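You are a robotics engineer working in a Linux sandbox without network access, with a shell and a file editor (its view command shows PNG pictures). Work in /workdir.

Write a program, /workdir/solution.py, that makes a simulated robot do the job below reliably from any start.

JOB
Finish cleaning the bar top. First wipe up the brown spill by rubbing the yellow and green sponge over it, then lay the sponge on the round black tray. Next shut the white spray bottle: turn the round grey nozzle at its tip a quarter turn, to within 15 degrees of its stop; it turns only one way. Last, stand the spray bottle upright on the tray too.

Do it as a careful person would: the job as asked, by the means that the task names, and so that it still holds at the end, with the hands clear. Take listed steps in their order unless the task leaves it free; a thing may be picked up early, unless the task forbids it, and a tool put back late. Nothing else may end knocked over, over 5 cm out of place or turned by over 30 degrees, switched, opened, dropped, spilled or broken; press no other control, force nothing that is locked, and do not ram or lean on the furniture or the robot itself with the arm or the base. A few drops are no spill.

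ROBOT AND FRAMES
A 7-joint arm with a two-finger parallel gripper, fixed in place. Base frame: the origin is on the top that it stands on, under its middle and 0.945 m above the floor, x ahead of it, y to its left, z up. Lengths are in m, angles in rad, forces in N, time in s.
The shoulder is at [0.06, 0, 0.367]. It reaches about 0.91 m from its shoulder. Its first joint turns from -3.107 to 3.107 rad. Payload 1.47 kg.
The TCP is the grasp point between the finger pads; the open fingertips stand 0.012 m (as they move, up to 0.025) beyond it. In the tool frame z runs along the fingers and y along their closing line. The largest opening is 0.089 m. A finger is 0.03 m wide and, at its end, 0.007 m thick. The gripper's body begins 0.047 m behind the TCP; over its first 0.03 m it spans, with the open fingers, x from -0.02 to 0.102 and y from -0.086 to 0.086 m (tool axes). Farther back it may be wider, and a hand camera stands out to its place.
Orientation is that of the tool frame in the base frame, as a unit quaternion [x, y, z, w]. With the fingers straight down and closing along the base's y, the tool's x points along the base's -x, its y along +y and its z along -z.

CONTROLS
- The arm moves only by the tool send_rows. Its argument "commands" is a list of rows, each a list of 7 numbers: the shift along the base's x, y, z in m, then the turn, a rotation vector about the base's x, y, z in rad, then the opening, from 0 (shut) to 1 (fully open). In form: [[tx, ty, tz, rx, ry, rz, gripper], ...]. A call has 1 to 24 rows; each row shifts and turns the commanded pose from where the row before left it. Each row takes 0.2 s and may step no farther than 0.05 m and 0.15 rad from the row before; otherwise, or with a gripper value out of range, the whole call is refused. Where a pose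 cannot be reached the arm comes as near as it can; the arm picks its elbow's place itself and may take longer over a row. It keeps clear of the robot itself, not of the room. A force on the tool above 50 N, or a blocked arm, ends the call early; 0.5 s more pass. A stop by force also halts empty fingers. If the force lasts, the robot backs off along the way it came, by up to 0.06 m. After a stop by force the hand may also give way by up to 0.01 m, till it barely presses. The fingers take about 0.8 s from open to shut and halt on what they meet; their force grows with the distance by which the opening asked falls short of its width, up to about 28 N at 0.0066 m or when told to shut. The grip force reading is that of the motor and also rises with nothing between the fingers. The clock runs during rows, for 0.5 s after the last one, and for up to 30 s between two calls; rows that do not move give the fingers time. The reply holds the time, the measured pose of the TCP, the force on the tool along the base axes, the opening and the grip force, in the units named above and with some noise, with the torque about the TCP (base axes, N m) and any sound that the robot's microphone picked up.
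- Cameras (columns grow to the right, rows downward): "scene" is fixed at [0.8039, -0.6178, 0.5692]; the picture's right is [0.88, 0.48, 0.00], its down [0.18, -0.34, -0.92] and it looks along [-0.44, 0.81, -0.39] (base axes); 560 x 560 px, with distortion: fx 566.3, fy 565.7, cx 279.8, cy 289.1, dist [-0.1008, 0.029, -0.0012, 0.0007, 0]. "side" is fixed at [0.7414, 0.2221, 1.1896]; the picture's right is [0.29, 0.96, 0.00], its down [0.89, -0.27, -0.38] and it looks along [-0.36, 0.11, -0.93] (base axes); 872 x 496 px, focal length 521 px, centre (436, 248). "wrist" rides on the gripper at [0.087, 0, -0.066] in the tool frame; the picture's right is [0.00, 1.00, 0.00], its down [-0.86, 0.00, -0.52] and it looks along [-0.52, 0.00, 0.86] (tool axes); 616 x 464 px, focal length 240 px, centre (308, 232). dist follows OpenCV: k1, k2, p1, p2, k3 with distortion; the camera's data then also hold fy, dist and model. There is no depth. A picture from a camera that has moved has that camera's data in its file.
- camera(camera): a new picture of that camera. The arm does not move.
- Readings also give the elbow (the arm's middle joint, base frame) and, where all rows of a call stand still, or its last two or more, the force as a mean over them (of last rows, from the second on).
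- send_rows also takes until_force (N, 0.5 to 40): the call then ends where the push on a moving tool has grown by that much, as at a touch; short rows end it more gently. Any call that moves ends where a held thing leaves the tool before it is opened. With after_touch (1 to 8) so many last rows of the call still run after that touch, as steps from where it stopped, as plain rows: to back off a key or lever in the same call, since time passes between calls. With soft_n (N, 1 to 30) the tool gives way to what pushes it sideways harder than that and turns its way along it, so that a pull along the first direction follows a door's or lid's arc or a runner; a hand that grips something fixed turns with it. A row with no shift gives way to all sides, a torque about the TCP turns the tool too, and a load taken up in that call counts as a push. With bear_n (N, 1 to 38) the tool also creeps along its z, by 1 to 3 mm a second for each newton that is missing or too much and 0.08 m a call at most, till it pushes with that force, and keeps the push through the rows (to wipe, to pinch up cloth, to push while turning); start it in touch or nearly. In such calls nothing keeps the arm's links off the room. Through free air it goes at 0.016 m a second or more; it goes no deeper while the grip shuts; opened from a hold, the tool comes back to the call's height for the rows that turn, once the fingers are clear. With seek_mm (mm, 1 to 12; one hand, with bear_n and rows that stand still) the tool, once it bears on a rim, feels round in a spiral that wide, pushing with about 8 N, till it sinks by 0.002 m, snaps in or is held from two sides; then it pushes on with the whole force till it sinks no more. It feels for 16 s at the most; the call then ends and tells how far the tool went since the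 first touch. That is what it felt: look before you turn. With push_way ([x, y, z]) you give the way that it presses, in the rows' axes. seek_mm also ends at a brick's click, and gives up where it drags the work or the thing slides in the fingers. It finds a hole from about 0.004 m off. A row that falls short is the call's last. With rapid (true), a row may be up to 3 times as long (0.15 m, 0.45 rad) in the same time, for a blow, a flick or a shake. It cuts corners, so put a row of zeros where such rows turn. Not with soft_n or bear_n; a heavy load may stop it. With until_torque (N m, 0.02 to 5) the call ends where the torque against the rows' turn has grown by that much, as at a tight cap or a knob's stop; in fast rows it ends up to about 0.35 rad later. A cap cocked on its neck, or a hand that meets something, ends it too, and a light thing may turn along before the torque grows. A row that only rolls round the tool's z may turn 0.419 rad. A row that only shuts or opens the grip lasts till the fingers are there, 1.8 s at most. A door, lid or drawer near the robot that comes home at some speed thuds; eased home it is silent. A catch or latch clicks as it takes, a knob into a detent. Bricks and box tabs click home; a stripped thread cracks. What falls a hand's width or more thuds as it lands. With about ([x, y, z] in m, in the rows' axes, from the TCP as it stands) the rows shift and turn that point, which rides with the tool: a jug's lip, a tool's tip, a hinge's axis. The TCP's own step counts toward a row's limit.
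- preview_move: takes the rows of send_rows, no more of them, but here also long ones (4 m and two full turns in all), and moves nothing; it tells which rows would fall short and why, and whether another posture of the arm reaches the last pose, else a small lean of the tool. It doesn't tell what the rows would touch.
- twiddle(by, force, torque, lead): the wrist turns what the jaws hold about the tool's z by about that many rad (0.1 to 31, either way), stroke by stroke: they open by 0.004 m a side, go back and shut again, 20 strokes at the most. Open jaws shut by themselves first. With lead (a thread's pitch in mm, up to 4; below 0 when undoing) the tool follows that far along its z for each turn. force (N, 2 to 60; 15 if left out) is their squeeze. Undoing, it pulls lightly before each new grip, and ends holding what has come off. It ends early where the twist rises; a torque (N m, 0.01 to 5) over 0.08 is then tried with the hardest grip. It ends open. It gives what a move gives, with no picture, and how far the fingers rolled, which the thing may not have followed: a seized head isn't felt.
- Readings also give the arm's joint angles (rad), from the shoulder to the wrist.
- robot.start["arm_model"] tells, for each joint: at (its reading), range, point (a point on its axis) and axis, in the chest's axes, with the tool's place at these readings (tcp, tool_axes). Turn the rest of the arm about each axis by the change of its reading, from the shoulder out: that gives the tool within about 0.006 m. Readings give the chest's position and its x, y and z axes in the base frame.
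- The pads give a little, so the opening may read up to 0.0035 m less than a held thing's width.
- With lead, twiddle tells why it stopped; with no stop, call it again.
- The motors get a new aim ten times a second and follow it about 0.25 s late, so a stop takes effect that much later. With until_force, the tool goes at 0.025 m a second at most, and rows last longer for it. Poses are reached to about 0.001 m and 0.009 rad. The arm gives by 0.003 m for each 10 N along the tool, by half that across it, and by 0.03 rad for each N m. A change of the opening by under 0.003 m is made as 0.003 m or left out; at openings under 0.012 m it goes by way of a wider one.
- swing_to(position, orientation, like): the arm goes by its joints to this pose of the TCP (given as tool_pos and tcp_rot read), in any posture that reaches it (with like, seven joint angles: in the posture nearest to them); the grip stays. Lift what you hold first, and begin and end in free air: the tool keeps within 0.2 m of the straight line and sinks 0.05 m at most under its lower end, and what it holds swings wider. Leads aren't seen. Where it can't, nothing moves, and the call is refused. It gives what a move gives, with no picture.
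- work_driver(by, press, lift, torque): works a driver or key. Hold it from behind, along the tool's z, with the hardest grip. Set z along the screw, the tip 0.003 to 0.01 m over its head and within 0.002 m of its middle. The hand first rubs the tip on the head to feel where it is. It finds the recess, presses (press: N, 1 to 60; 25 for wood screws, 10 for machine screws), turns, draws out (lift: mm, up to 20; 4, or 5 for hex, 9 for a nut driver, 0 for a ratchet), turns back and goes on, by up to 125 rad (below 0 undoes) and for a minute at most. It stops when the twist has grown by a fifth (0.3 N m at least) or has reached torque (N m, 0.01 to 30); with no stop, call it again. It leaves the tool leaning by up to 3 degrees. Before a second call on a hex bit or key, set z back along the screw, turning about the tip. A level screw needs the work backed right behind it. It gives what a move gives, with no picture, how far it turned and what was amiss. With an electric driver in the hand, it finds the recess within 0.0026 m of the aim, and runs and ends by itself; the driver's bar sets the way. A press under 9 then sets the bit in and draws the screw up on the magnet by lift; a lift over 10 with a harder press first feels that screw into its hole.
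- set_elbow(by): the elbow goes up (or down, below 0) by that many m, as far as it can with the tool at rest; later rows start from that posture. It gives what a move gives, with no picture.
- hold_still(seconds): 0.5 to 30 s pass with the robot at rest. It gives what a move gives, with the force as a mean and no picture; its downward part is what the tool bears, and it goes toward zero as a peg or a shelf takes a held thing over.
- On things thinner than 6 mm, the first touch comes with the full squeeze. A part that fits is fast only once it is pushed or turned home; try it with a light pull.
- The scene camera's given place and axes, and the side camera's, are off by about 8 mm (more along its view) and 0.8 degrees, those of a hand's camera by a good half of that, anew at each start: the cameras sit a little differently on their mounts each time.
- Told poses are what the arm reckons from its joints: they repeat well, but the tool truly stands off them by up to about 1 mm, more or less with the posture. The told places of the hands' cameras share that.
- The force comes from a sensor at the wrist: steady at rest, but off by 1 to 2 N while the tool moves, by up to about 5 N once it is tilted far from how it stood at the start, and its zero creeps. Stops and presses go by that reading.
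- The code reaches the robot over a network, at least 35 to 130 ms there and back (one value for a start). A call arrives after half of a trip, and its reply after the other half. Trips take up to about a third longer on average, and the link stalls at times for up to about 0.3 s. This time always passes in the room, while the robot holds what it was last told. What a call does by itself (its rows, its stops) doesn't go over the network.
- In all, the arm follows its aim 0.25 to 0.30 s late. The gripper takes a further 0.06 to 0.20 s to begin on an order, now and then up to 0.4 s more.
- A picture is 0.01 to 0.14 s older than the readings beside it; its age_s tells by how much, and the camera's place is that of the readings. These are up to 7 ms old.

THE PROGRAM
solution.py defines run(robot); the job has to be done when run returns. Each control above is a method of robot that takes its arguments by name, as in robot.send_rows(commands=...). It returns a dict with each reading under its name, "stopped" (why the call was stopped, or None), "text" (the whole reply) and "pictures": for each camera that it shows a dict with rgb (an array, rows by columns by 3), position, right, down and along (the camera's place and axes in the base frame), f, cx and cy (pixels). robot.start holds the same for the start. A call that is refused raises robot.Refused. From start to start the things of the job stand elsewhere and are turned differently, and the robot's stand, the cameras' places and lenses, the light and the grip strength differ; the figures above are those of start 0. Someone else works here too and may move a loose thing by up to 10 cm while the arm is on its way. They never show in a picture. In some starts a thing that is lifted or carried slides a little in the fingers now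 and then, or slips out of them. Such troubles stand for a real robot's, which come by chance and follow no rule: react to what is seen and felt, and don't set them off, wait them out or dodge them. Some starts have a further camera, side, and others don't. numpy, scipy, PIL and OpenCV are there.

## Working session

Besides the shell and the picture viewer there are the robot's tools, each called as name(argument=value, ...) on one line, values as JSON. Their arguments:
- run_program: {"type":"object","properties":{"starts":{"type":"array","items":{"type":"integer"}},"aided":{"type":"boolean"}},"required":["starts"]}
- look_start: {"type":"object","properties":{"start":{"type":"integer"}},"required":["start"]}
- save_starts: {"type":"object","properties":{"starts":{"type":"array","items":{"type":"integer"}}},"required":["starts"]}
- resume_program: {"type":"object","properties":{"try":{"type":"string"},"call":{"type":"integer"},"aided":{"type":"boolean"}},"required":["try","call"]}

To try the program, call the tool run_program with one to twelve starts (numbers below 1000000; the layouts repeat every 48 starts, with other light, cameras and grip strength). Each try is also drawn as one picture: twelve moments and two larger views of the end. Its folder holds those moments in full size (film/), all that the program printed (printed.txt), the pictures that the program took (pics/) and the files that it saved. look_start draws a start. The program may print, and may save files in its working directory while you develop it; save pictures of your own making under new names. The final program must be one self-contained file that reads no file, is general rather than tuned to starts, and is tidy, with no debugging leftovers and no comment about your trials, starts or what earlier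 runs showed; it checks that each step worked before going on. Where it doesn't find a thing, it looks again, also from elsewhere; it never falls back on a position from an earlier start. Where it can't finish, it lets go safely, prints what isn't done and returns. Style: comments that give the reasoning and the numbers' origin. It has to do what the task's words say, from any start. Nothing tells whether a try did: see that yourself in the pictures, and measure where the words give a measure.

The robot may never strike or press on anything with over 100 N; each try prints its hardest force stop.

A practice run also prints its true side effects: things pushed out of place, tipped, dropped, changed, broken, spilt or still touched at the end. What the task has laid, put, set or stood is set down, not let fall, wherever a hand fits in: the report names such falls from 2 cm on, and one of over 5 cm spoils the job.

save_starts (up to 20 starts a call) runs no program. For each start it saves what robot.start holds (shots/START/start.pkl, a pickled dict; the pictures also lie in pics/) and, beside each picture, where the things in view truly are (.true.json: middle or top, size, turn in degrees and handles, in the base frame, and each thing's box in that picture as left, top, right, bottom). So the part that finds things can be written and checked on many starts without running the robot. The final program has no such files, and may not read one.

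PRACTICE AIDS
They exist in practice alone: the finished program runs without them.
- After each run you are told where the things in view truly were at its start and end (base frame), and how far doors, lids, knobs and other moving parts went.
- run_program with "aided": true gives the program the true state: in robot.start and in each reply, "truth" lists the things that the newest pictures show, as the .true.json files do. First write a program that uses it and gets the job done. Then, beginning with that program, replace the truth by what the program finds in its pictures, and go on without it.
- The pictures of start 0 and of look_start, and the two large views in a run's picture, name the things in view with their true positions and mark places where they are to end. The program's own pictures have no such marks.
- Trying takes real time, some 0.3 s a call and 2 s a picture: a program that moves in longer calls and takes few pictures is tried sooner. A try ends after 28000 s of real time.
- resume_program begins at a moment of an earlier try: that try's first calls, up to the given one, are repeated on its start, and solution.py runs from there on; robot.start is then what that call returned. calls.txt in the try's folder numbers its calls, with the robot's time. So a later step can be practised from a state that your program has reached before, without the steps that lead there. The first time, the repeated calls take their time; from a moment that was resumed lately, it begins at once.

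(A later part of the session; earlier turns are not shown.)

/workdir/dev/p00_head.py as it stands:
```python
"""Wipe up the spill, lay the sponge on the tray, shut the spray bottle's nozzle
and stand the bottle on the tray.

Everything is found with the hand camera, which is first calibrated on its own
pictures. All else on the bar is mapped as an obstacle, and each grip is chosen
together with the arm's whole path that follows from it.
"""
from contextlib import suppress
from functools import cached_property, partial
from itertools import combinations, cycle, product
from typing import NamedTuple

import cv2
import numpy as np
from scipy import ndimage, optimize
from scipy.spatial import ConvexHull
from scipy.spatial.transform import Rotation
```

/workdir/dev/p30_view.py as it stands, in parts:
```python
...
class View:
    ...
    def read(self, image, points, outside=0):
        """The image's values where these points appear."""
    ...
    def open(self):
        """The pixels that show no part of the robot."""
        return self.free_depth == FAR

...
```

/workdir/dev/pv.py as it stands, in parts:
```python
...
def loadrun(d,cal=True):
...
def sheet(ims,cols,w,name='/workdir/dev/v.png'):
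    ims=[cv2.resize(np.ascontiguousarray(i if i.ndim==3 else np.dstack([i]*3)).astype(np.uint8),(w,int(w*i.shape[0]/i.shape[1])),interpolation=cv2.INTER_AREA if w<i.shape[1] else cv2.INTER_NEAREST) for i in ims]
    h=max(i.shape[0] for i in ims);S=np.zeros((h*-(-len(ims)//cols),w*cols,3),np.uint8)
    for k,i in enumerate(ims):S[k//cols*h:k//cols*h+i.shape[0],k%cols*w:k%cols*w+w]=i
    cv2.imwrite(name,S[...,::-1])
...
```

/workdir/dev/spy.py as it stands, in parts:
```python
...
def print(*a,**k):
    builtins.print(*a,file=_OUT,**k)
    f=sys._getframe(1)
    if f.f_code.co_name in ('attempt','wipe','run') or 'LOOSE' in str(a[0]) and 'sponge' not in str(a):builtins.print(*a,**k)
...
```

```bash
cd /workdir; python dev/brief.py 024_start234 024_start235 024_start236 024_start237 024_start238 024_start239; grep -n -B30 -A22 "has slipped" runs/024_start238/spy.txt | cut -c1-220
```

```text
== 024_start234 plan_p:None plan_p:None plan_p:None plan_p:None plan_p:0.055 press_:0.055 plan_p:0.055 carry_:0.021 carry_:0.055 left0, seen1.00 carry_:0.036 turn_n:0.055 m0.60 m0.63 [113 turn_ dF [0.9, 0.7, -0.3] g0.0237] [114 turn_ dF [-1.5, -0.5, 0.1] g0.0237] [115 turn_ dF [-2.3, -1.0, 1.1] g0.0237] [116 turn_ dF [-1.2, -0.3, 0.2] g0.0416] noz0,2.03 stand_:0.046 m0.66 [158 stand dF [-2.0, -0.3, 0.6] g0.0349] peak480 lean [0.01  0.044 0.046]
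== 024_start235 plan_p:None plan_p:None plan_p:0.055 press_:0.055 plan_p:0.055 carry_:0.055 left0, seen1.00 carry_:0.036 turn_n:0.055 m0.76 m0.78 [107 turn_ dF [1.1, 0.0, -0.2] g0.0237] [109 turn_ dF [0.0, 0.3, 2.7] g0.0237] noz3,2.19 stand_:0.053 m0.66 [150 stand dF [0.0, -1.9, 0.7] g0.0343] [171 leave dF [-0.2, -1.0, 0.3] g0.0393] [175 leave dF [-0.1, -1.0, -0.1] g0.0463] refit[-0.    -0.001 -0.003] [179 leave dF [0.5, -1.1, 0.5] g0.0585] refit[-0.    -0.001 -0.003] [184 leave dF [0.2, -1.0, 0.5] g0.0585] peak481 lean [0.001 0.05  0.011]
== 024_start236 plan_p:None plan_p:None plan_p:None plan_p:None plan_p:0.05 press_:0.032 plan_p:0.055 carry_:0.055 left0, seen0.99 carry_:0.036 turn_n:0.055 m0.72 m0.73 [111 turn_ dF [-1.9, -0.5, 1.6] g0.0235] [112 turn_ dF [-2.8, -0.7, 3.3] g0.0235] noz2,2.04 stand_:0.055 [145 swing dq 0.024] m0.71 refit[-0.    -0.001 -0.003] refit[ 0.    -0.001 -0.003] peak484 lean [0.    0.097 0.034]
== 024_start237 plan_p:0.055 carry_:0.055 left0, seen0.97 carry_:0.036 turn_n:0.055 m0.73 m0.68 [99 turn_ dF [-1.0, 0.8, 0.1] g0.0236] [100 turn_ dF [-0.8, 1.2, 2.9] g0.0236] [101 turn_ dF [-0.4, 1.7, 2.3] g0.0236] noz4,1.82 stand_:0.041 m0.70 [142 stand dF [0.1, -1.7, 0.6] g0.034] peak481 lean [0.006 0.056 0.028]
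== 024_start238 plan_p:None plan_p:0.055 press_:0.055 plan_p:0.055 carry_:0.055 left0, seen1.00 carry_:0.036 turn_n:0.055 m0.67 m0.69 [112 turn_ dF [-2.2, -1.8, 4.7] g0.0237] [113 turn_ dF [-3.4, -1.9, 6.2] g0.0237] [114 turn_ dF [-1.3, -1.2, 1.6] g0.0416] [115 turn_ dF [-1.2, -0.8, 1.5] g0.0416] [121 swing dq 0.023] noz0,1.87 stand_:0.054 [147 swing dq 0.024] [148 swing dq 0.027] m0.65 HANG hangs False lean [ 0.     0.264 -0.007] load 9.6 None HANG hangs False lean [ 0.     0.244 -0.001] load 9.5 None 
!! stand_bottle: the bottle has slipped in the fingers
 [184 leave dF [-0.3, -1.1, -1.7] g0.0388] refit[-0.001  0.001  0.008] refitNone refitNone stand_:0.055 m0.67 [239 stand dF [-2.1, -0.7, 0.5] g0.034] peak556 lean [0.001 0.264 0.019]
== 024_start239 plan_p:0.029 plan_p:0.055 press_:0.055 plan_p:0.055 carry_:0.055 left0, seen0.97 carry_:0.036 turn_n:0.055 m0.77 m0.67 noz1,2.12 stand_:0.037 m0.74 [160 stand dF [1.4, 0.0, 0.4] g0.0357] HANG hangs False lean [0.065 0.007 0.176] load 7.5 None HANG hangs False lean [ 0.064 -0.016  0.172] load 7.4 None 
!! stand_bottle: the bottle has slipped in the fingers
 [178 leave dF [-0.6, -0.5, 1.3] g0.0388] refitNone [181 leave dF [-1.0, -0.8, 0.7] g0.0388] [181 leave_neck stopped in row 3: the force on the tool ] refitNone [185 leave dF [-0.9, -0.7, 1.1] g0.0465] [185 leave_neck stopped in row 3: the force on the tool ] refitNone [189 leave dF [-0.9, 0.0, 1.6] g0.0584] [189 leave_neck stopped in row 3: the force on the tool ] [190 leave_neck stopped in row 3: the force on the tool ] stand_:0.055 m0.66 peak544 lean [0.065 0.109 0.176]
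176-160 carry_bottle<stand_bottle<attempt send_rows t 262.9 [0.3068, 0.1703, 0.2355] F [-1.4, -1.6, -6.5] M [0.3, -0.03, 0.18] gap 0.0308 28.1   
177-    hangs True lean [ 0.     0.087 -0.007] load 8.5 None
178-161 carry_bottle<stand_bottle<attempt send_rows t 264.3 [0.3443, 0.1766, 0.2353] F [-0.3, -1.6, -6.2] M [0.31, -0.03, 0.09] gap 0.0308 28.0   
179-    hangs True lean [0.    0.077 0.019] load 8.2 None
180-162 slide<carry_bottle<stand_bottle hold_still t 265.4 [0.3439, 0.1767, 0.2348] F [-1.2, -1.3, -6.6] M [0.29, 0.0, 0.17] gap 0.0308 27.8   
181-163 slide<carry_bottle<stand_bottle PIC 32 rss 458 peak 483
182-    slid 0.000
183-164 carry_bottle<stand_bottle<attempt send_rows t 267.4 [0.3824, 0.1826, 0.2349] F [-1.1, -1.3, -6.8] M [0.26, 0.02, 0.18] gap 0.0308 28.3   
184-    hangs True lean [ 0.001  0.128 -0.006] load 8.8 None
185-165 slide<carry_bottle<stand_bottle hold_still t 268.5 [0.3823, 0.1828, 0.235] F [-1.2, -1.6, -6.7] M [0.26, 0.02, 0.2] gap 0.0308 27.9   
186-166 slide<carry_bottle<stand_bottle PIC 33 rss 458 peak 483
187-    slid 0.000
188-167 carry_bottle<stand_bottle<attempt send_rows t 270.4 [0.4191, 0.1892, 0.2344] F [-1.6, -1.1, -7.0] M [0.28, 0.06, 0.22] gap 0.0308 28.3   
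189-    hangs True lean [ 0.     0.103 -0.019] load 9.0 None
190-168 slide<carry_bottle<stand_bottle hold_still t 271.4 [0.4194, 0.1888, 0.2351] F [-1.5, -1.4, -7.2] M [0.2, 0.04, 0.25] gap 0.0308 27.4   
191-169 slide<carry_bottle<stand_bottle PIC 34 rss 458 peak 483
192-    slid 0.000
193-170 carry_bottle<stand_bottle<attempt send_rows t 273.4 [0.4568, 0.1949, 0.2347] F [-0.6, -1.8, -6.4] M [0.23, 0.05, 0.17] gap 0.0308 28.1   
194-    hangs True lean [-0.     0.155  0.006] load 8.4 None
195-171 slide<carry_bottle<stand_bottle hold_still t 274.5 [0.4572, 0.1944, 0.2349] F [-0.9, -1.6, -7.1] M [0.2, 0.06, 0.18] gap 0.0308 28.0   
196-172 slide<carry_bottle<stand_bottle PIC 35 rss 458 peak 483
197-    slid 0.000
198-173 carry_bottle<stand_bottle<attempt send_rows t 276.2 [0.494, 0.2007, 0.2347] F [-1.1, -1.8, -7.6] M [0.12, 0.05, 0.22] gap 0.0304 27.8   
199-    hangs False lean [ 0.     0.264 -0.007] load 9.6 None
200-174 carry_bottle<stand_bottle<attempt hold_still t 277.8 [0.4938, 0.2012, 0.2348] F [-1.0, -1.5, -7.5] M [0.14, 0.05, 0.21] gap 0.0304 27.8   
201-    hangs False lean [ 0.     0.244 -0.001] load 9.5 None
202-175 carry_bottle<stand_bottle<attempt send_rows t 279.0 [0.4947, 0.2009, 0.2653] F [-0.9, -1.4, -7.0] M [0.23, 0.08, 0.19] gap 0.0304 28.3   
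203-176 right_bottle<carry_bottle<stand_bottle hold_still t 280.6 [0.4948, 0.201, 0.2652] F [-1.0, -1.6, -7.1] M [0.2, 0.06, 0.21] gap 0.0304 27.6   
204-177 right_bottle<carry_bottle<stand_bottle send_rows t 282.6 [0.4946, 0.201, 0.2648] F [-1.2, -1.5, -6.6] M [0.36, 0.16, 0.22] gap 0.0304 27.9   
205-178 right_bottle<carry_bottle<stand_bottle hold_still t 284.1 [0.4945, 0.2009, 0.2649] F [-1.2, -1.3, -6.6] M [0.37, 0.16, 0.22] gap 0.0304 28.5   
206:stand_bottle: the bottle has slipped in the fingers
207-179 let_go<attempt send_rows t 286.0 [0.5273, 0.2062, 0.2653] F [-1.1, -1.2, -6.8] M [0.33, 0.15, 0.2] gap 0.0304 27.9   
208-181 lower<let_go<attempt send_rows t 293.0 [0.5268, 0.2062, 0.2073] F [-1.5, -1.8, -6.4] M [0.39, 0.19, 0.28] gap 0.0304 28.0   
209-182 lower<let_go<attempt send_rows t 295.1 [0.527, 0.207, 0.1963] F [-1.4, -2.0, -3.0] M [0.25, 0.09, 0.29] gap 0.0304 27.9  stopped in row 7: the force on the tool changed by as much as was aske 
210-184 leave_neck<let_go<attempt send_rows t 297.8 [0.5267, 0.2065, 0.1962] F [-1.4, -2.3, 0.0] M [0.11, 0.09, 0.21] gap 0.0388 0.0   
211-186 leave_neck<let_go<attempt PIC 36 rss 458 peak 483
212-    refit [-0.001  0.001  0.008]
213-187 leave_neck<let_go<attempt send_rows t 300.2 [0.5277, 0.1978, 0.1924] F [-0.9, -1.3, 0.6] M [0.08, 0.04, 0.18] gap 0.0388 0.1   
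214-188 leave_neck<let_go<attempt send_rows t 301.6 [0.5276, 0.1979, 0.1924] F [-0.8, -1.4, 0.6] M [0.09, 0.04, 0.16] gap 0.0461 0.1   
215-190 leave_neck<let_go<attempt PIC 37 rss 458 peak 483
216-    refit None
217-191 leave_neck<let_go<attempt send_rows t 303.9 [0.5275, 0.1996, 0.1853] F [-1.4, -1.7, 0.7] M [0.1, 0.04, 0.27] gap 0.0461 0.1   
218-192 leave_neck<let_go<attempt send_rows t 305.3 [0.5276, 0.1995, 0.1852] F [-1.3, -1.8, 0.7] M [0.1, 0.04, 0.27] gap 0.058 0.1   
219-194 leave_neck<let_go<attempt PIC 38 rss 458 peak 483
220-    refit None
221-195 leave_neck<let_go<attempt send_rows t 307.4 [0.5283, 0.1988, 0.1832] F [-1.1, -1.7, 0.9] M [0.12, 0.05, 0.24] gap 0.058 0.0   
222-196 leave_neck<let_go<attempt send_rows t 308.2 [0.5275, 0.1983, 0.1833] F [-0.9, -1.6, 0.9] M [0.12, 0.05, 0.2] gap 0.058 0.0   
223-197 leave_neck<let_go<attempt send_rows t 310.0 [0.5185, 0.2278, 0.1837] F [-0.9, -1.7, 0.9] M [0.13, 0.05, 0.2] gap 0.058 0.1   
224-199 let_go<attempt send_rows t 313.0 [0.5073, 0.2654, 0.183] F [-1.1, -1.6, 0.8] M [0.1, 0.04, 0.22] gap 0.058 0.1   
225-    plan look_from 192 (163, 0.055, array([-1.627, -0.55 ,  2.244,  1.073, -0.142,  1.91 ,  2.431])) 0.3s
226-200 look_from<overview<map_room swing_to t 314.5 [0.478, 0.3343, 0.3341] F [-0.1, -1.2, 0.2] M [0.07, 0.0, 0.05] gap 0.058 0.1 dq 0.010  
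227-201 look_from<overview<map_room swing_to t 315.9 [0.4381, 0.338, 0.4947] F [-0.3, -0.4, -0.7] M [0.0, -0.04, 0.03] gap 0.058 0.1 dq 0.016  
228-203 look_from<overview<map_room PIC 39 rss 454 peak 483
```

```bash
cd /workdir; grep -n -B30 -A8 "has slipped" runs/024_start239/spy.txt | cut -c1-220; cat dev/spy.py
```

```text
165-151 stand_bottle<attempt send_rows t 242.6 [0.2685, 0.2872, 0.2065] F [-0.8, -3.3, -0.7] M [0.27, -0.05, -0.12] gap 0.0581 0.0   
166-152 bottle_in_place<stand_bottle<attempt hold_still t 243.7 [0.2685, 0.2872, 0.2066] F [-0.8, -3.4, -0.8] M [0.28, -0.05, -0.11] gap 0.0581 0.1   
167-153 bottle_in_place<stand_bottle<attempt PIC 31 rss 455 peak 481
168-    match 0.74
169-154 stand_bottle<attempt hold_still t 245.4 [0.2685, 0.2872, 0.2066] F [-0.8, -3.4, -0.7] M [0.27, -0.05, -0.12] gap 0.0581 0.1   
170-155 stand_bottle<attempt send_rows t 247.8 [0.2637, 0.3527, 0.1831] F [-0.8, -3.4, -0.7] M [0.27, -0.06, -0.12] gap 0.0581 0.0   
171-156 stand_bottle<attempt send_rows t 248.6 [0.2638, 0.3527, 0.1859] F [-0.9, -3.3, -0.4] M [0.24, -0.06, -0.13] gap 0.0581 0.0   
172-157 stand_bottle<attempt send_rows t 250.0 [0.2638, 0.3527, 0.1861] F [-0.9, -3.3, -0.8] M [0.29, -0.06, -0.14] gap 0.0458 0.1   
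173-158 stand_bottle<attempt send_rows t 250.8 [0.2636, 0.3525, 0.1914] F [-0.9, -3.2, -0.5] M [0.24, -0.06, -0.14] gap 0.0458 0.0   
174-159 stand_bottle<attempt send_rows t 252.0 [0.2634, 0.3526, 0.1916] F [-0.9, -3.3, -0.7] M [0.27, -0.06, -0.14] gap 0.0392 0.0   
175-160 stand_bottle<attempt send_rows t 253.4 [0.2638, 0.3525, 0.1916] F [0.8, -3.3, -0.2] M [0.29, -0.07, -0.17] gap 0.0357 27.5   
176-161 carry_bottle<stand_bottle<attempt send_rows t 254.9 [0.2634, 0.3525, 0.2392] F [-0.9, -3.2, -8.6] M [0.17, -0.07, -0.13] gap 0.0318 28.1   
177-    hangs True lean [-0.005 -0.018 -0.013] load 7.9 None
178-162 carry_bottle<stand_bottle<attempt send_rows t 257.1 [0.304, 0.3431, 0.239] F [-0.8, -3.9, -8.6] M [0.21, -0.06, -0.03] gap 0.0318 28.1   
179-    hangs True lean [0.011 0.034 0.03 ] load 7.9 None
180-163 carry_bottle<stand_bottle<attempt send_rows t 258.5 [0.3433, 0.3328, 0.2379] F [-0.5, -4.3, -8.3] M [0.2, -0.03, 0.13] gap 0.0318 27.5   
181-    hangs True lean [0.034 0.018 0.093] load 7.6 None
182-164 carry_bottle<stand_bottle<attempt send_rows t 260.0 [0.3838, 0.3236, 0.2382] F [-0.6, -4.6, -8.5] M [0.17, -0.01, 0.22] gap 0.0318 27.8   
183-    hangs True lean [ 0.047 -0.027  0.129] load 7.8 None
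184-165 slide<carry_bottle<stand_bottle hold_still t 261.1 [0.3836, 0.3239, 0.2389] F [-0.6, -4.5, -8.2] M [0.2, -0.02, 0.24] gap 0.0318 27.9   
185-166 slide<carry_bottle<stand_bottle PIC 32 rss 455 peak 481
186-    slid 0.000
187-167 carry_bottle<stand_bottle<attempt send_rows t 262.8 [0.4237, 0.3146, 0.2392] F [-0.6, -4.9, -8.2] M [0.22, -0.02, 0.37] gap 0.0318 27.7   
188-    hangs False lean [0.065 0.007 0.176] load 7.5 None
189-168 carry_bottle<stand_bottle<attempt hold_still t 264.4 [0.4236, 0.3144, 0.2391] F [-0.6, -4.8, -8.1] M [0.2, -0.01, 0.37] gap 0.0318 27.6   
190-    hangs False lean [ 0.064 -0.016  0.172] load 7.4 None
191-169 carry_bottle<stand_bottle<attempt send_rows t 265.6 [0.4238, 0.3148, 0.2688] F [-0.6, -4.9, -8.1] M [0.22, -0.02, 0.36] gap 0.0318 28.0   
192-170 right_bottle<carry_bottle<stand_bottle hold_still t 267.1 [0.4235, 0.3142, 0.2692] F [-0.5, -4.8, -8.5] M [0.24, -0.03, 0.36] gap 0.0318 28.0   
193-171 right_bottle<carry_bottle<stand_bottle send_rows t 269.1 [0.4231, 0.3147, 0.2692] F [-0.8, -4.7, -7.8] M [0.07, -0.08, 0.32] gap 0.0318 27.5   
194-172 right_bottle<carry_bottle<stand_bottle hold_still t 270.7 [0.4235, 0.3145, 0.2693] F [-0.6, -4.8, -8.2] M [0.09, -0.12, 0.33] gap 0.0318 27.8   
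195:stand_bottle: the bottle has slipped in the fingers
196-173 let_go<attempt send_rows t 271.8 [0.4122, 0.3203, 0.2689] F [-0.5, -4.9, -7.9] M [0.05, -0.09, 0.34] gap 0.0318 27.7   
197-175 lower<let_go<attempt send_rows t 278.7 [0.4126, 0.321, 0.2138] F [-0.7, -4.8, -8.1] M [0.07, -0.1, 0.32] gap 0.0318 28.4   
198-176 lower<let_go<attempt send_rows t 281.1 [0.413, 0.3209, 0.1995] F [-0.3, -4.7, -5.0] M [0.14, -0.2, 0.35] gap 0.0318 27.9  stopped in row 9: the force on the tool changed by as much as was aske 
199-178 leave_neck<let_go<attempt send_rows t 283.9 [0.4129, 0.3212, 0.1998] F [-1.2, -3.8, 0.7] M [0.27, -0.07, 0.34] gap 0.0388 0.6   
200-180 leave_neck<let_go<attempt PIC 33 rss 455 peak 481
201-    refit None
202-181 leave_neck<let_go<attempt send_rows t 286.4 [0.4108, 0.3233, 0.1997] F [-1.6, -4.1, 0.1] M [0.29, -0.03, 0.37] gap 0.0388 0.8  stopped in row 3: the force on the tool changed by as much as was aske 
203-182 leave_neck<let_go<attempt send_rows t 288.4 [0.411, 0.3225, 0.1997] F [-1.3, -3.4, 0.2] M [0.31, -0.04, 0.35] gap 0.0465 0.0   
import pickle,time,sys,builtins,io
import faulthandler,resource
_OUT=open('spy.txt','w',buffering=1)
faulthandler.enable(_OUT)
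def print(*a,**k):
    builtins.print(*a,file=_OUT,**k)
    f=sys._getframe(1)
    if f.f_code.co_name in ('attempt','wipe','run') or 'LOOSE' in str(a[0]) and 'sponge' not in str(a):builtins.print(*a,**k)
np.set_printoptions(precision=3,suppress=True,linewidth=200)
if 'TRUTH' not in globals():TRUTH={}
LOG=[];JOB=[]
_ji=Job.__init__
def _j(s,r):JOB[:]=[s];_ji(s,r)
Job.__init__=_j
def _truth(r):
    for t in r.get('truth',[]) or []:
        o=TRUTH.get(t['name'])
        if o and t['name'] in ('sponge','spray bottle','round tray','coaster','spirit measure','plain tall glass','sugar dish','lemon-lime soda can','sugar-rimmed glass') and np.linalg.norm(np.array(o['centre'])-t['centre'])>.006:print('      TRUTH moved' if JOB and (JOB[0].holds and JOB[0].holds in t['name']) else '      TRUTH LOOSE',t['name'],o['centre'],'->',t['centre'],t.get('tilt',''))
        TRUTH[t['name']]=t
class Spy:
    def __init__(s,r):s.r=r;s.start=r.start;s.Refused=r.Refused;_truth(r.start);s.last=r.start;s.n=0
    def __getattr__(s,name):
        def f(**k):
            r=getattr(s.r,name)(**k);s.n+=1;_truth(r)
            fr=sys._getframe(1);names=[]
            while fr is not None and len(names)<3:
                if type(fr.f_locals.get('self')).__name__=='Job':names.append(fr.f_code.co_name)
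                fr=fr.f_back
            who='<'.join(names)
            if name=='camera':
                LOG.append(dict(n=s.n,who=who,pic={a:b for a,b in r['pictures'][k['camera']].items() if a!='rgb'},png=cv2.imencode('.png',r['pictures'][k['camera']]['rgb'])[1],q=s.last['joint angles'],tool=(np.array(s.last['tool_pos']),Rotation.from_quat(s.last['tcp_rot']).as_matrix()),gap=s.last['finger_gap'],truth=dict(TRUTH),seen=[t['name'] for t in r.get('truth',[]) or []]));print(s.n,who,'PIC',len(LOG)-1,_rss())
            else:
                s.last=r
                extra=[l[:120] for l in r['text'].split('\n') if not l.startswith(('t:','tool_pos','tcp_rot','ft_f','wrist_t','finger_g','gripper_f','joint a','elbow','chest','joints allow','mean force','stopped in'))]
                if name!='hold_still' or extra or 'stand_b' in who:print(s.n,who,name,'t',r['t'],r['tool_pos'],'F',r['ft_force'],'M',r.get('wrist_torque'),'gap',r['finger_gap'],r['gripper_force'],'dq %.3f'%np.linalg.norm(JOB[0].arm.balls(np.array(r['joint angles']),hand_balls(.05))[0]-JOB[0].arm.balls(np.array(k['like']),hand_balls(.05))[0],axis=1)[4:].max() if 'like' in k else '',(r['stopped'] or '')[:70],extra or '')
                if 'like' in k and abs(np.array(r['joint angles'])-k['like']).max()>.2:print('    like',np.array(k['like']),'got',np.array(r['joint angles']))
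            return r
        return f
_run=run
_plan=Room.plan
def _p(self,paths,stages,now,costs=0.0,start=None):
    t=time.time();r=_plan(self,paths,stages,now,costs,start);print('    plan',sys._getframe(2).f_code.co_name,len(paths),r and (int(r.index),round(float(r.clearance),3),r.posture),'%.1fs'%(time.time()-t));return r
Room.plan=_p
def _log(name,show):
    f=globals()[name]
    def g(*a,**k):
        r=f(*a,**k);print('    '+name,show(r));return r
    globals()[name]=g
_fb=lambda t:t and (t.place,round(float(np.degrees(t.yaw)),1),t.rest)
for _n in ('find_tray','find_bottle','find_sponge'):_log(_n,_fb)
_log('find_spill',lambda p:None if p is None else (len(p),p.mean(0)))
_log('spill_remains',lambda r:(len(r[0]),r[1]))
_log('nozzle_scores',lambda r:(int(r.argmax()),round(float(r.max()),2)))
_bm=bottle_match
def bottle_match(v,b):
    r=_bm(v,b)
    if sys._getframe(1).f_code.co_name=='bottle_in_place':print('    match %.2f'%r)
    return r
_bh=Job.bottle_hangs
def _h(s):
    r=_bh(s);print('    hangs',r,'lean',s.lean()@s.hand.pose[1],'load %.1f'%(-s.hand.force[2]-s.unloaded),TRUTH.get('spray bottle',{}).get('tilt'));return r
Job.bottle_hangs=_h
_sl0=Job.slide
def _sl1(s):
    r=_sl0(s);print('    slid %.3f'%r);return r
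Job.slide=_sl1
_fit=fit_bottle
def fit_bottle(v,b):
    r=_fit(v,b)
    if sys._getframe(1).f_code.co_name=='leave_neck':print('    refit',r and (r.place-b.place)@v[0].tool[1])
    return r
def run(robot):
    try:_run(Spy(robot))
    finally:
        pickle.dump(dict(log=LOG,start={k:v for k,v in robot.start.items() if k!='pictures'}),open('log.pkl','wb'))
        print('END',_rss())
```

```bash
cd /workdir; ls runs/024_start238 runs/024_start238/pics | head -30; sed -n 150,180p runs/024_start239/calls.txt | cut -c1-200; cat dev/pv.py; sed -n 300,345p dev/p50_job.py
```

```text
runs/024_start238:
calls.txt
film
film.png
log.pkl
pics
printed.txt
solution.py
spy.txt

runs/024_start238/pics:
000_scene.json
000_scene.png
000_side.json
000_side.png
000_wrist.json
000_wrist.png
004_wrist.json
004_wrist.png
008_wrist.json
008_wrist.png
013_wrist.json
013_wrist.png
017_wrist.json
017_wrist.png
022_wrist.json
022_wrist.png
027_wrist.json
027_wrist.png
030_wrist.json
150 241.8 s swing_to
151 242.6 s send_rows
152 243.7 s hold_still
153 243.8 s camera
154 245.4 s hold_still
155 247.8 s send_rows
156 248.6 s send_rows
157 250.0 s send_rows
158 250.8 s send_rows
159 252.0 s send_rows
160 253.4 s send_rows
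161 254.9 s send_rows
162 257.1 s send_rows
163 258.5 s send_rows
164 260.0 s send_rows
165 261.1 s hold_still
166 261.1 s camera
167 262.8 s send_rows
168 264.4 s hold_still
169 265.6 s send_rows
170 267.1 s hold_still
171 269.1 s send_rows
172 270.7 s hold_still
173 271.8 s send_rows
174 273.4 s hold_still
175 278.7 s send_rows
176 281.1 s send_rows
177 282.7 s hold_still
178 283.9 s send_rows
179 285.0 s hold_still
180 285.0 s camera
import sys,pickle,glob,time,os
exec(''.join(open('/workdir/dev/'+f).read() for f in 'p00_head.py p10_arm.py p20_room.py truthworld.py p30_view.py'.split()+[f for f in ['p31_find.py','p32_bottle.py','p33_map.py'] if os.path.exists('/workdir/dev/'+f)]))
np.set_printoptions(precision=4,suppress=True,linewidth=200)
RUNS=[f[:-8] for f in sorted(glob.glob('/workdir/runs/*/log.pkl')) if f.split('/')[3][:3]>='008']
def loadrun(d,cal=True):
    if not os.path.isdir(str(d)):d=[r for r in RUNS if r.endswith('start%s'%d) or str(d)==r.split('/')[-1]][-1]
    D=pickle.load(open(d+'/log.pkl','rb'));A=Arm(D['start']);M=Mount();V=[]
    for e in D['log']:
        pic=dict(e['pic'],rgb=cv2.imdecode(e['png'],1));v=View(pic,M,e.get('tool') or A.pose(e['q']),e['gap'],A.balls(np.array(e['q']),hand_balls(e['gap'])));v.e=e;v.who=e['who'];v.T=e['truth'];V.append(v)
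    if cal:
        if os.path.exists(d+'/mount.npy'):M.error=np.load(d+'/mount.npy');M.balance(V[:10])
        else:M.calibrate(V[:10]);np.save(d+'/mount.npy',M.error)
    return A,M,V
def sheet(ims,cols,w,name='/workdir/dev/v.png'):
    ims=[cv2.resize(np.ascontiguousarray(i if i.ndim==3 else np.dstack([i]*3)).astype(np.uint8),(w,int(w*i.shape[0]/i.shape[1])),interpolation=cv2.INTER_AREA if w<i.shape[1] else cv2.INTER_NEAREST) for i in ims]
    h=max(i.shape[0] for i in ims);S=np.zeros((h*-(-len(ims)//cols),w*cols,3),np.uint8)
    for k,i in enumerate(ims):S[k//cols*h:k//cols*h+i.shape[0],k%cols*w:k%cols*w+w]=i
    cv2.imwrite(name,S[...,::-1])
def truebottle(v):
    W=TW(v.T);return Thing(W.b+(v.T['spray bottle']['centre'][2]-.135)*EZ*(v.T['spray bottle']['centre'][2]>.1375),W.by)
def drawb(v,b,r=70,k=3):
    u=np.round(v.project(b.to_base([-.012,0,.235]))).astype(int);I=np.pad(v.rgb,((r,r),(r,r),(0,0)))[max(u[1],0):max(u[1],0)+2*r,max(u[0],0):max(u[0],0)+2*r]
    if I.size==0:return np.zeros((2*r*k,2*r*k,3),np.uint8)
    I=cv2.resize(I,None,fx=k,fy=k,interpolation=cv2.INTER_CUBIC);P,n,i,o=bottle_edges(v,b)
    for p,c in zip(v.project(b.to_base(P)),i):cv2.circle(I,tuple(np.round((p-np.maximum(u,0)+r+.5)*k-.5).astype(int)),1,[0,(255,0,0),(255,0,255),(255,255,0)][c],-1)
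    return I
        else:
            room.bottle = thing
            hand.move([backed_off(self.leave_neck() if held else hand.pose, 0.07)], speed=0.05)

    def leave_neck(self):
        """Open by steps while sinking between trigger and shoulder, and begin to withdraw;
        gives the pose from which. Barely open, the fingers still steady the bottle."""
        hand, room = self.hand, self.room
        loose = min(hand.gap + 0.006, MAX_GAP)    # wider than the steps if it has slipped askew
        for gap, duck in NECK_STEPS:
            hand.grip(max(gap, loose))
            # If it did not hang straight, its neck moves as it rocks upright.
            seen = fit_bottle([hand.picture()], room.bottle)
            if seen and level_distance(seen.place, room.bottle.place) > 0.005:
                room.bottle = room.bottle._replace(place=seen.place)
            pose = holding(room.bottle, self.grip)
            hand.follow([shifted(pose, -duck * EZ)], speed=0.025, until_force=8)
        for duck in (NECK_DUCK, NECK_DUCK + 0.004):
            hand.follow([shifted(pose, -duck * EZ)], speed=0.025, until_force=8)
            low = hand.pose
            hand.follow([backed_off(low, 0.03)], speed=0.025)
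            if hand.load() - self.unloaded < 1.5:
                break
            hand.follow([low], speed=0.025)       # it has caught: try a little lower
        return low

    # ------------------------------------------------------------ the sponge

    def sponge_places(self):
        """Places for the sponge on the tray, with their costs: on the half
        that is away from the bottle, which leaves that a free way in."""
        tray = self.room.tray.place
        away = np.arctan2(*(tray - self.room.bottle.place)[1::-1])
        return [(tray + 0.075 * heading(away + side) + TRAY_FLOOR * EZ, 0.004 * abs(side))
                for side in np.radians([0, 45, -45, 90, -90])]

    def errand(self, yaw):
        """The outermost places that the sponge has to reach next, turned this way."""
        if not len(self.wet):
            return [Thing(self.room.tray.place + TRAY_FLOOR * EZ, yaw)]
        track = wipe_track(self.wet, yaw)
        return track[:2] + track[-2:]

    def plan_pickup(self, sponge):
        """The best grip on a sponge lying there for its errand, and its plan; or None twice."""
        paths, costs, grips = [], [], []
```

```bash
cd /workdir/dev; cat p32_bottle.py; sed -n 1,125p p30_view.py
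```

```text
# ---------------------------------------------------------------- seeing the bottle

def rod(axis, middle, radius, ends):
    """Corners of a cylinder along x or z."""
    ring = radius * heading(np.arange(20) * np.pi / 10)
    ring = ring if axis is EZ else ring[:, [2, 0, 1]]
    return np.concatenate([middle + ring + end * axis for end in ends])


def slab(outline, half_width, bevel):
    """Corners of a flat part with this side outline (x, z) and bevelled edges, given in mm."""
    outline = np.array(outline)
    inner = outline - bevel * np.sign(outline - outline.mean(0))
    return np.array([(x, side * y, z) for side in (-1, 1)
                     for ring, y in ((outline, half_width - bevel), (inner, half_width)) for x, z in ring]) / 1000


WHITE, GREY, TEAL = 1, 2, 3
# The bottle's upper half as convex parts, traced from rectified close views.
BOTTLE_PARTS = [(colour, corners, ConvexHull(corners).equations) for colour, corners in (
    (GREY, rod(EX, NOZZLE_Z * EZ, NOZZLE_RADIUS, (NOZZLE_TIP, NOZZLE_ROOT))),
    (WHITE, slab([(-43, 247.3), (-43, 268.8), (18.5, 267), (30.5, 260), (37, 236), (-10, 237)], 12, 2)),
    (WHITE, slab([(14, 238), (35, 244), (38.5, 230), (33, 227)], 12, 1)),
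    (TEAL, rod(EZ, 0, 0.0102, (0.226, 0.24))),
    (TEAL, rod(EZ, 0, 0.0158, (0.209, 0.226))),
    (TEAL, slab([(-39.7, 246), (-31.5, 244), (-38.5, 222), (-45.5, 222)], 6.5, 1)),
    (TEAL, slab([(-45.5, 222), (-38.5, 222), (-38.5, 201.5), (-42.8, 201.5)], 6.5, 1)),
    (WHITE, rod(EZ, 0, 0.0135, (0.18, 0.209))))]


def bottle_colours(view, bottle, pixels):
    """The colour of the model that each pixel's ray meets first, or 0."""
    origin, axes = view.pose
    start, rays = bottle.to_own(origin), view.own_rays(pixels) @ axes.T @ turn(EZ, bottle.yaw)
    colours, nearest = np.zeros(len(rays), int), np.full(len(rays), np.inf)
    for colour, _, planes in BOTTLE_PARTS:
        rate = rays @ planes[:, :3].T + 1e-12
        far = -(planes[:, :3] @ start + planes[:, 3]) / rate
        enters, leaves = np.where(rate < 0, far, 0).max(1), np.where(rate > 0, far, np.inf).min(1)
        hit = (enters < leaves) & (enters < nearest)
        colours[hit], nearest[hit] = colour, enters[hit]
    return colours


def bottle_edges(view, bottle):
    """Points on the model's outlines that this view should show (bottle's frame),
    their outward normals in the picture, and the colours inside and outside."""
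    points, normals, own = [], [], []
    for colour, corners, _ in BOTTLE_PARTS:
        pixels = view.project(bottle.to_base(corners))
        hull = cv2.convexHull(pixels.astype(np.float32), returnPoints=False)[:, 0]
        hull = np.append(hull, hull[0])
        sides = np.diff(pixels[hull], axis=0)
        length = np.concatenate([[0], np.linalg.norm(sides, axis=1).cumsum()])
        at = np.arange(0.5, length[-1], max(2.5, length[-1] / 100))
        points.append(np.column_stack([np.interp(at, length, c) for c in corners[hull].T]))
        normals.append(unit(sides[np.searchsorted(length, at) - 1, ::-1] * [1, -1]))
        own += [colour] * len(at)
    points, normals = np.concatenate(points), np.concatenate(normals)
    pixels = view.project(bottle.to_base(points))
    inside, outside = (bottle_colours(view, bottle, pixels + side * normals) for side in (-0.5, 0.5))
    shown = (inside == own) & (outside != own) & (points[:, 2] > NECK_Z - 0.003) & view.shows(bottle.to_base(points))
    return points[shown], normals[shown], inside[shown], outside[shown]


def edge_strengths(view, pixels, normals, inside, outside, offsets):
    """How much like the model's edge the picture looks, from 0 to 1, at these
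    offsets along each normal: a change of teal the right way round where the
    model has one, else any step in lightness or tint."""
    line = pixels[:, None] + offsets[:, None] * normals[:, None]
    within, beyond = (cv2.remap(view.edge_layers, (line + side * normals[:, None]).astype(np.float32), None,
                                cv2.INTER_LINEAR, borderMode=cv2.BORDER_REPLICATE) for side in (-1, 1))
    step = within - beyond
    teal = ((inside == TEAL) * 1.0 - (outside == TEAL))[:, None]
    plain = np.linalg.norm(step[..., :3], axis=-1)
    return np.where(teal != 0, np.clip(teal * step[..., 3], 0, 1) ** 0.5 * plain / (plain + 0.15),
                    plain / (plain + 0.1))


def align_bottle(views, bottle, reach, count, ways=(EX, EY)):
    """The pose within `reach` metres along two ways (and as far round, at the nozzle)
    whose outlines lie best on the pictures' edges, and the sum of their strengths."""
    def moved(by):
        return Thing(bottle.place + by[:2] @ ways, bottle.yaw + by[2] / 0.045)

    moves = np.array(list(product(np.linspace(-reach, reach, count), repeat=3)))
    total = np.zeros(len(moves))
    for view in views:
        points, normals, inside, outside = bottle_edges(view, bottle)
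        if len(points):
            pixels = view.project(bottle.to_base(points))
            rates = [((view.project(moved(by).to_base(points)) - pixels) * normals).sum(1) / 1e-4
                     for by in 1e-4 * np.eye(3)]
            shifts = np.round(4 * moves @ rates).astype(int)
            most = abs(shifts).max()
            table = edge_strengths(view, pixels, normals, inside, outside, np.arange(-most, most + 1) / 4)
            # A coarse search must not step over an edge.
            table = ndimage.maximum_filter1d(table, 1 + 2 * int(0.5 * most / count), axis=1)
            total += table[np.arange(len(points)), shifts + most].sum(1)
    best = (total * (1 - 0.02 * np.linalg.norm(moves / reach, axis=1))).argmax()
    return moved(moves[best]), total[best]


def as_seen(view, bottle):
    """The pose shifted across the line of sight, by up to 0.004 m, to suit this one
    view. That takes out what is left of the errors of the camera and the arm."""
    ways = tool_frame(bottle.place + NOZZLE_Z * EZ - view.pose[0], view.pose[1][:, 0]).T[:2]
    for reach in (0.003, 0.001):
        bottle, _ = align_bottle([view], bottle, reach, 9, ways)
    return bottle


def bottle_match(views, bottle):
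    """How well the pictures bear a pose out: the mean strength of its edges, marked
    down where too little of its teal is teal, or of its white is white. A true pose
    scores 0.6 to 0.8, chance edges about 0.3."""
    strengths, shares = [], {TEAL: [], WHITE: []}
    for view in views:
        points, normals, inside, outside = bottle_edges(view, bottle)
        if len(points):
            pixels = view.project(bottle.to_base(points))
            strengths += list(edge_strengths(view, pixels, normals, inside, outside, np.linspace(-1, 1, 5)).max(1))
            broad = bottle_colours(view, bottle, pixels - 3.5 * normals) == inside
            for colour, image in ((TEAL, view.teal), (WHITE, view.white)):
                deeper = (pixels - 1.5 * normals)[broad & (inside == colour)]
                shares[colour] += list(ndimage.map_coordinates(image, deeper.T[::-1], order=1))
    if len(strengths) < 60:
        return 0.0
    return np.mean(strengths) * np.prod([min(1, np.mean(share) / 0.6) for share in shares.values() if len(share) > 8])


def fit_bottle(views, guess):
    """The bottle's exact pose, if it stands within about 0.015 m of the guess."""
    for reach, count in ((0.012, 13), (0.004, 9), (0.0012, 9)):
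        guess, _ = align_bottle(views, guess, reach, count)
    return guess if bottle_match(views, guess) > 0.5 else None


def find_bottle(views, guess=None):
    """Look for teal at the collar's height, where the views agree on it, and try
    the model there in all headings. The label, a can and a dish are teal too."""
    grid = (level_grid(COLLAR_Z + guess.place[2], 0.004, guess.place, (0.2, 0.2)) if guess
            else level_grid(COLLAR_Z, 0.004))
    teal = ndimage.gaussian_filter(votes(views, "teal", grid)[0], 2)
    peaks = np.argwhere((teal == ndimage.maximum_filter(teal, 7)) & (teal > 0.25 * teal.max()) & (teal > 0.1))
    starts = [(guess, views)] if guess else []
    for i, j in sorted(peaks, key=lambda p: -teal[tuple(p)])[:8]:
        round_it = grid[max(i - 4, 0):i + 5, max(j - 4, 0):j + 5]
        used = sorted(views, key=lambda v: -(v.read(v.teal, round_it) * v.shows(round_it)).sum())[:4]
        # The peak lies on the collar, or is drawn towards the trigger.
        trials = [align_bottle(used, Thing(grid[i, j] - COLLAR_Z * EZ + back * heading(yaw), yaw), 0.012, 7)
                  for yaw, back in product(np.arange(20) * np.pi / 10, (0, 0.022))]
        starts += [(start, used) for start, _ in sorted(trials, key=lambda trial: -trial[1])[:3]]
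    fits = [(fit_bottle(used, start), used) for start, used in starts]
    return max((fit for fit in fits if fit[0]), key=lambda fit: bottle_match(fit[1], fit[0]), default=[None])[0]


def nozzle_scores(views, bottle):
    """How well the views bear out each angle, in degrees from 0 (shut) to 90
    (open). The grey nozzle has two white labels, 28 degrees wide and a quarter
    turn apart: OFF is on top when it is shut, SPRAY when it is open. Each edge
    of theirs that is in sight counts for an angle if it is there, else against."""
    round_it = np.arange(-150, 151)               # from the top towards +y
    normals = heading(np.radians(round_it))[:, [2, 1, 0]]
    along = np.linspace(NOZZLE_TIP + 0.002, NOZZLE_ROOT - 0.003, 12)[:, None, None] * EX
    angles, scores = np.arange(91), np.zeros(91)
    for view in views:
        points = as_seen(view, bottle).to_base(along + NOZZLE_Z * EZ + (NOZZLE_RADIUS + 0.0005) * normals)
        facing = (unit(view.pose[0] - points[6]) * (normals @ turn(EZ, bottle.yaw).T)).sum(1)
        weight = ndimage.minimum_filter1d(ramp(facing, 0.25, 0.6) * view.shows(points[6]), 17)
        light = np.percentile(view.read(view.edge_layers[..., 0], points), 70, axis=0)
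        light = ndimage.uniform_filter1d(light, 9)
        rise = np.roll(light, -7) - np.roll(light, 7)
        for middle, side in product((0, 90), (-1, 1)):
            edge = middle - angles + 14 * side - round_it[0]
            scores += weight[edge] * (np.tanh(-side * rise[edge] / 0.2) - 0.35)
    return scores

# ---------------------------------------------------------------- pictures

BODY_EDGE = np.array([0.022, 0, -0.047])     # the gripper's body fills the picture below this
FAR = 3.0
BURNT = 249                                  # from here on, allowing for grain, a channel is clipped
COLUMN_BALLS = [(z * EZ, COLUMN_RADIUS) for z in np.arange(0.12, 0.41, 0.04)]


def ramp(values, zero, one):
    return np.clip((values - zero) / (one - zero), 0, 1)


def box_corners(low, high):
    return np.array(list(product(*zip(low, high))), float)


def tamed(misses, scale):
    """Residuals whose squares grow only logarithmically, so that outliers count little."""
    return np.sign(misses) * scale * np.sqrt(np.log1p((misses / scale) ** 2))


class Mount:
    """How the hand camera really sits: a shift and a turn, in its own axes, from
    its told pose. They are a few millimetres and half a degree, too much for the
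    0.014 m long nozzle, so they are measured from the survey's pictures."""

    SPREAD = np.array([0.005] * 3 + [0.008] * 3)

    def __init__(self):
        self.error = np.zeros(6)
        self.bar_colour = np.full(3, 215.0)

    @staticmethod
    def correct(origin, axes, error):
        return origin + axes @ error[:3], axes @ Rotation.from_rotvec(error[3:]).as_matrix()

    def calibrate(self, views):
        """Make the rays to matching spots of any two pictures meet. Most spots
        are wood grain, whose rays must also meet on the bar top, at z = 0."""
        pairs = []
        self.balance(views)
        for i, j in combinations(range(len(views)), 2):
            (rays_i, looks_i), (rays_j, looks_j) = views[i].spots, views[j].spots
            if min(len(rays_i), len(rays_j)) > 1:
                pairs += [(i, j, *rays_i[m.queryIdx], *rays_j[m.trainIdx])
                          for m, second in cv2.BFMatcher().knnMatch(looks_i, looks_j, k=2)
                          if m.distance < 0.75 * second.distance]
        if len(pairs) < 60:
            return False
        pairs = np.array(pairs)
        i, j = pairs[:, :2].astype(int).T
        told = [np.array([view.told[k] for view in views]) for k in (0, 1)]

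        def misses(error):
            """By how many pixels each pair's rays miss each other, and the bar top."""
            origin, axes = self.correct(*told, error)
            a, b, base = apply(axes[i], pairs[:, 2:5]), apply(axes[j], pairs[:, 5:]), origin[j] - origin[i]
            normal = np.cross(a, b)
            sine = np.linalg.norm(normal, axis=1) + 1e-9
            far_a, far_b = ((np.cross(base, v) * normal).sum(1) / sine ** 2 for v in (b, a))
            far = np.hypot(far_a, far_b) + 0.1
            height = (origin[i, 2] + far_a * a[:, 2] + origin[j, 2] + far_b * b[:, 2]) / 2
            return views[0].f / far * np.array([(base * normal).sum(1) / sine, height * sine])

        # From afar a shift looks much like a turn; the near fingertips tell them apart,
        # provided that they are found side by side, about where they are told to be.
        self.error = np.zeros(6)
        fingers = self.finger_misses(views)
        off = fingers(self.error)
        weight = 5 * (abs(off).max() < 30 and abs(off[0] - off[2]) < 6)
        for gate in (8, 3, 1.2):                 # pairs that miss by more pixels are left out
            good = abs(misses(self.error)) < gate
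            good[1] &= good[0]
            self.error = optimize.least_squares(
                lambda e: np.concatenate([tamed(misses(e)[good], gate / 5),
                                          0.3 * e / self.SPREAD, weight * fingers(e)]),
                self.error, x_scale=self.SPREAD).x
        return good[0].sum() > 60 and (abs(self.error) < 5 * self.SPREAD).all()

    def balance(self, views):
        """The pale bar top, which is the brightest fifth of the pictures, is the
        yardstick for all colours, whatever the light. Where it is burnt out, its
        hue is taken from the brightest pixels that are not."""
        def brightest(pixels):
            return np.median(pixels[pixels.sum(1) >= np.percentile(pixels.sum(1), 80)], 0)

        pixels = np.concatenate([view.rgb[view.open][::7] for view in views]).astype(float)
        hue = brightest(pixels[pixels.max(1) < BURNT])
        self.bar_colour = hue * (brightest(pixels) / hue).max()

    def finger_misses(self, views):
        """A function of the error: by how many pixels the model's fingertips miss
        the top and the inner corner of their outlines. In the brightest of all
        pictures, pixel by pixel, only the black fingers stay dark."""
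        fine = 4
        bright = np.max([view.rgb for view in views], 0).mean(-1, dtype=np.float32)
        bright = cv2.resize(cv2.GaussianBlur(bright, (0, 0), 0.7), None, fx=fine, fy=fine)
        half, tip = views[0].gap / 2, fingertip(views[0].gap)
        marks, seen = [], []
        for side in (-1, 1):
            marks += [(0.0133, side * (half + 0.004), tip), (-0.0133, side * (half + 0.001), tip)]
            pos, rot = views[0].tool
            u, v = np.round(fine * views[0].project(pos + rot @ [0, side * half, tip - 0.008])).astype(int)
            window = bright[v - 55 * fine:v + 40 * fine, u - 45 * fine:u + 45 * fine]
            dark, light = np.percentile(window, 10), np.median(window[:10 * fine])
            blobs, _ = ndimage.label(window <= dark + 0.3 * (light - dark))
            finger = blobs == 1 + np.bincount(blobs.ravel())[1:].argmax()
            top = (finger.sum(1) > 6 * fine).argmax()
            inner = np.nonzero(finger.sum(0) > 2 * fine)[0][::side][:1].sum()
            seen += [(v + top + 0.5) / fine - 55.5, (u + inner + 0.5) / fine - 45.5]
        seen = (np.array(seen) - views[0].centre[[1, 0, 1, 0]]) / views[0].f
        told = np.mean([(view.tool[0] + np.array(marks) @ view.tool[1].T - view.told[0]) @ view.told[1]
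                        for view in views], 0)

        def misses(error):
            origin, axes = self.correct(np.zeros(3), np.eye(3), error)
            own = (told - origin) @ axes
            return views[0].f * (own[range(4), [1, 0, 1, 0]] / own[:, 2] - seen)

        return misses


class View:
    """One picture from the hand camera."""
```

```bash
cd /workdir/dev; sed -n 125,215p p30_view.py; cat > c70.py <<'E'
exec(open('/workdir/dev/pv.py').read())
ims=[]
for d,idx in (('024_start238',(32,33,34,35,36,37)),('024_start239',(32,33,34))):
    A,M,V=loadrun('/workdir/runs/'+d)
    for i in idx:ims.append(V[i].rgb);print(d,i,V[i].who,Rotation.from_matrix(V[i].tool[1]).as_euler('ZYX',degrees=True),V[i].e['q'])
sheet(ims,3,500)
E
OMP_NUM_THREADS=1 python c70.py
```

```text
    def __init__(self, picture, mount, tool, gap, robot_balls):
        self.rgb, self.mount = picture["rgb"], mount
        self.tool, self.gap, self.robot_balls = tool, gap, robot_balls
        self.f, self.centre = picture["f"], np.array([picture["cx"], picture["cy"]]) - 0.5
        axes = np.column_stack([picture[name] for name in ("right", "down", "along")])
        self.told = np.array(picture["position"], float), Rotation.from_matrix(axes).as_matrix()
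        self.shape = self.rgb.shape[:2]

    @property
    def pose(self):
        return self.mount.correct(*self.told, self.mount.error)

    def own_rays(self, pixels):
        flat = (np.asarray(pixels, float) - self.centre) / self.f
        return unit(np.concatenate([flat, np.ones_like(flat[..., :1])], -1))

    def project(self, points):
        origin, axes = self.pose
        own = (points - origin) @ axes
        return self.centre + self.f * own[..., :2] / np.maximum(own[..., 2:], 1e-3)

    def onto(self, pixels, height):
        """Where the pixels' rays meet a level plane."""
        origin, axes = self.pose
        rays = self.own_rays(pixels) @ axes.T
        return origin + rays * (height - origin[2]) / np.minimum(rays[..., 2:], -1e-3)

    def read(self, image, points, outside=0):
        """The image's values where these points appear."""
        pixels = np.clip(self.project(points), -9, 9999).astype(np.float32)
        table = np.zeros((-(-pixels[..., 0].size // 1000) * 1000, 2), np.float32)
        table[:pixels[..., 0].size] = pixels.reshape(-1, 2)
        values = cv2.remap(np.asarray(image, np.float32), table.reshape(-1, 1000, 2), None,
                           cv2.INTER_LINEAR, borderValue=(outside,) * 3)
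        return values.reshape(-1, *image.shape[2:])[:pixels[..., 0].size].reshape(points.shape[:-1] + image.shape[2:])

    def level_picture(self, image, grid, height):
        """The same for a whole level grid, raised to this height; but much faster."""
        origin, axes = self.pose
        first = grid[0, 0]
        own = np.array([grid[0, 1] - first, grid[1, 0] - first, first + height * EZ - origin]) @ axes
        lens = np.array([[self.f, 0, self.centre[0]], [0, self.f, self.centre[1]], [0, 0, 1]])
        return cv2.warpPerspective(image, lens @ own.T, grid.shape[1::-1],
                                   flags=cv2.INTER_LINEAR | cv2.WARP_INVERSE_MAP)

    @cached_property
    def free_depth(self):
        """How far each pixel sees before it meets the robot; FAR where it does not."""
        rays = self.own_rays(np.stack(np.indices(self.shape)[::-1], -1)).astype(np.float32)
        origin, axes = self.told
        depth = np.full(self.shape, FAR, np.float32)
        depth[int(self.project(self.tool[0] + self.tool[1] @ BODY_EDGE)[1]):] = 0
        for centre, radius in [*zip(*self.robot_balls), *COLUMN_BALLS]:
            own = (centre - origin) @ axes
            distance = np.linalg.norm(own)
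            if distance > 0.03:
                behind = rays @ (own / distance).astype(np.float32) > np.sqrt(1 - ((radius + 0.004) / distance) ** 2)
                depth[behind] = np.minimum(depth[behind], distance - radius)
        for box in (PLATE, ([*POLE - 0.03, 0.1], [*POLE + 0.03, 0.5])):
            outline = box_corners(*box)
            if ((outline - origin) @ axes[:, 2]).min() > 0.02:
                hull = cv2.convexHull(self.project(outline).astype(np.int32))
                behind = cv2.fillConvexPoly(np.zeros(self.shape, np.uint8), hull, 1) > 0
                depth[behind] = np.minimum(depth[behind], box_distance(origin, *box))
        return depth

    @cached_property
    def open(self):
        """The pixels that show no part of the robot."""
        return self.free_depth == FAR

    def shows(self, points):
        """Which points are in the picture, and not behind the robot."""
        return self.read(self.free_depth, points) > np.linalg.norm(points - self.pose[0], axis=-1)

    @cached_property
    def tints(self):
        """Lightness, log(green / red) and log(blue / green), against the bar top."""
        colour = (self.rgb / self.mount.bar_colour).astype(np.float32)
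        # A burnt-out channel is brighter than it reads; it gets the brightest one's value.
        colour = np.where(self.rgb < BURNT, colour, colour.max(-1, keepdims=True))
        red, green, blue = np.moveaxis(cv2.GaussianBlur(colour, (0, 0), 0.6) + 0.02, -1, 0)
        a, b = np.log(green / red), np.log(blue / green)
        # Brown loses its red first, which is then judged from its blue.
        brownish = (self.rgb[..., 0] >= BURNT) & (self.rgb[..., 1] < BURNT) & (b > -0.35)
        return green.copy(), np.where(brownish, np.minimum(a, 0.7 * b), a), b

    # The colours, each from 0 to 1. In the two tints the bar and all that is white,
    # grey or black lie at (0, 0) to (0.1, 0.1), the scourer near (0.5, -0.25), the
    # foam (-0.05, -0.5), the collar (0.8, 0.07), the spill (-0.17, -0.24), and the
024_start238 32 slide<carry_bottle<stand_bottle [ 25.133  -89.7438  62.0029] [-1.454, -1.0, 2.334, 1.803, -0.286, 1.862, 2.37]
024_start238 33 slide<carry_bottle<stand_bottle [-134.1979  -89.6759 -134.1979] [-1.492, -1.028, 2.328, 1.754, -0.354, 1.799, 2.339]
024_start238 34 slide<carry_bottle<stand_bottle [111.8451 -89.8189 -15.0248] [-1.524, -1.058, 2.323, 1.717, -0.428, 1.728, 2.304]
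024_start238 35 slide<carry_bottle<stand_bottle [ 50.9415 -89.919   50.9415] [-1.559, -1.079, 2.316, 1.682, -0.494, 1.648, 2.274]
024_start238 36 leave_neck<let_go<attempt [109.527  -79.6494  -2.8438] [-1.702, -1.388, 2.307, 1.389, -0.552, 1.655, 2.239]
024_start238 37 leave_neck<let_go<attempt [107.1352 -90.       0.    ] [-1.684, -1.251, 2.311, 1.515, -0.506, 1.517, 2.244]
024_start239 32 slide<carry_bottle<stand_bottle [ 64.2843 -70.1278 179.3779] [-0.267, 0.611, 0.696, 2.806, -0.579, -1.107, -0.429]
024_start239 33 leave_neck<let_go<attempt [  24.0042  -68.7631 -148.514 ] [-0.201, 0.86, 0.658, 2.705, -0.461, -1.234, -0.396]
024_start239 34 leave_neck<let_go<attempt [  37.12    -70.4184 -162.0398] [-0.154, 0.84, 0.644, 2.71, -0.415, -1.26, -0.466]<sys>:0: UserWarning: Gimbal lock detected. Setting third angle to zero since it is not possible to uniquely determine all angles.
```

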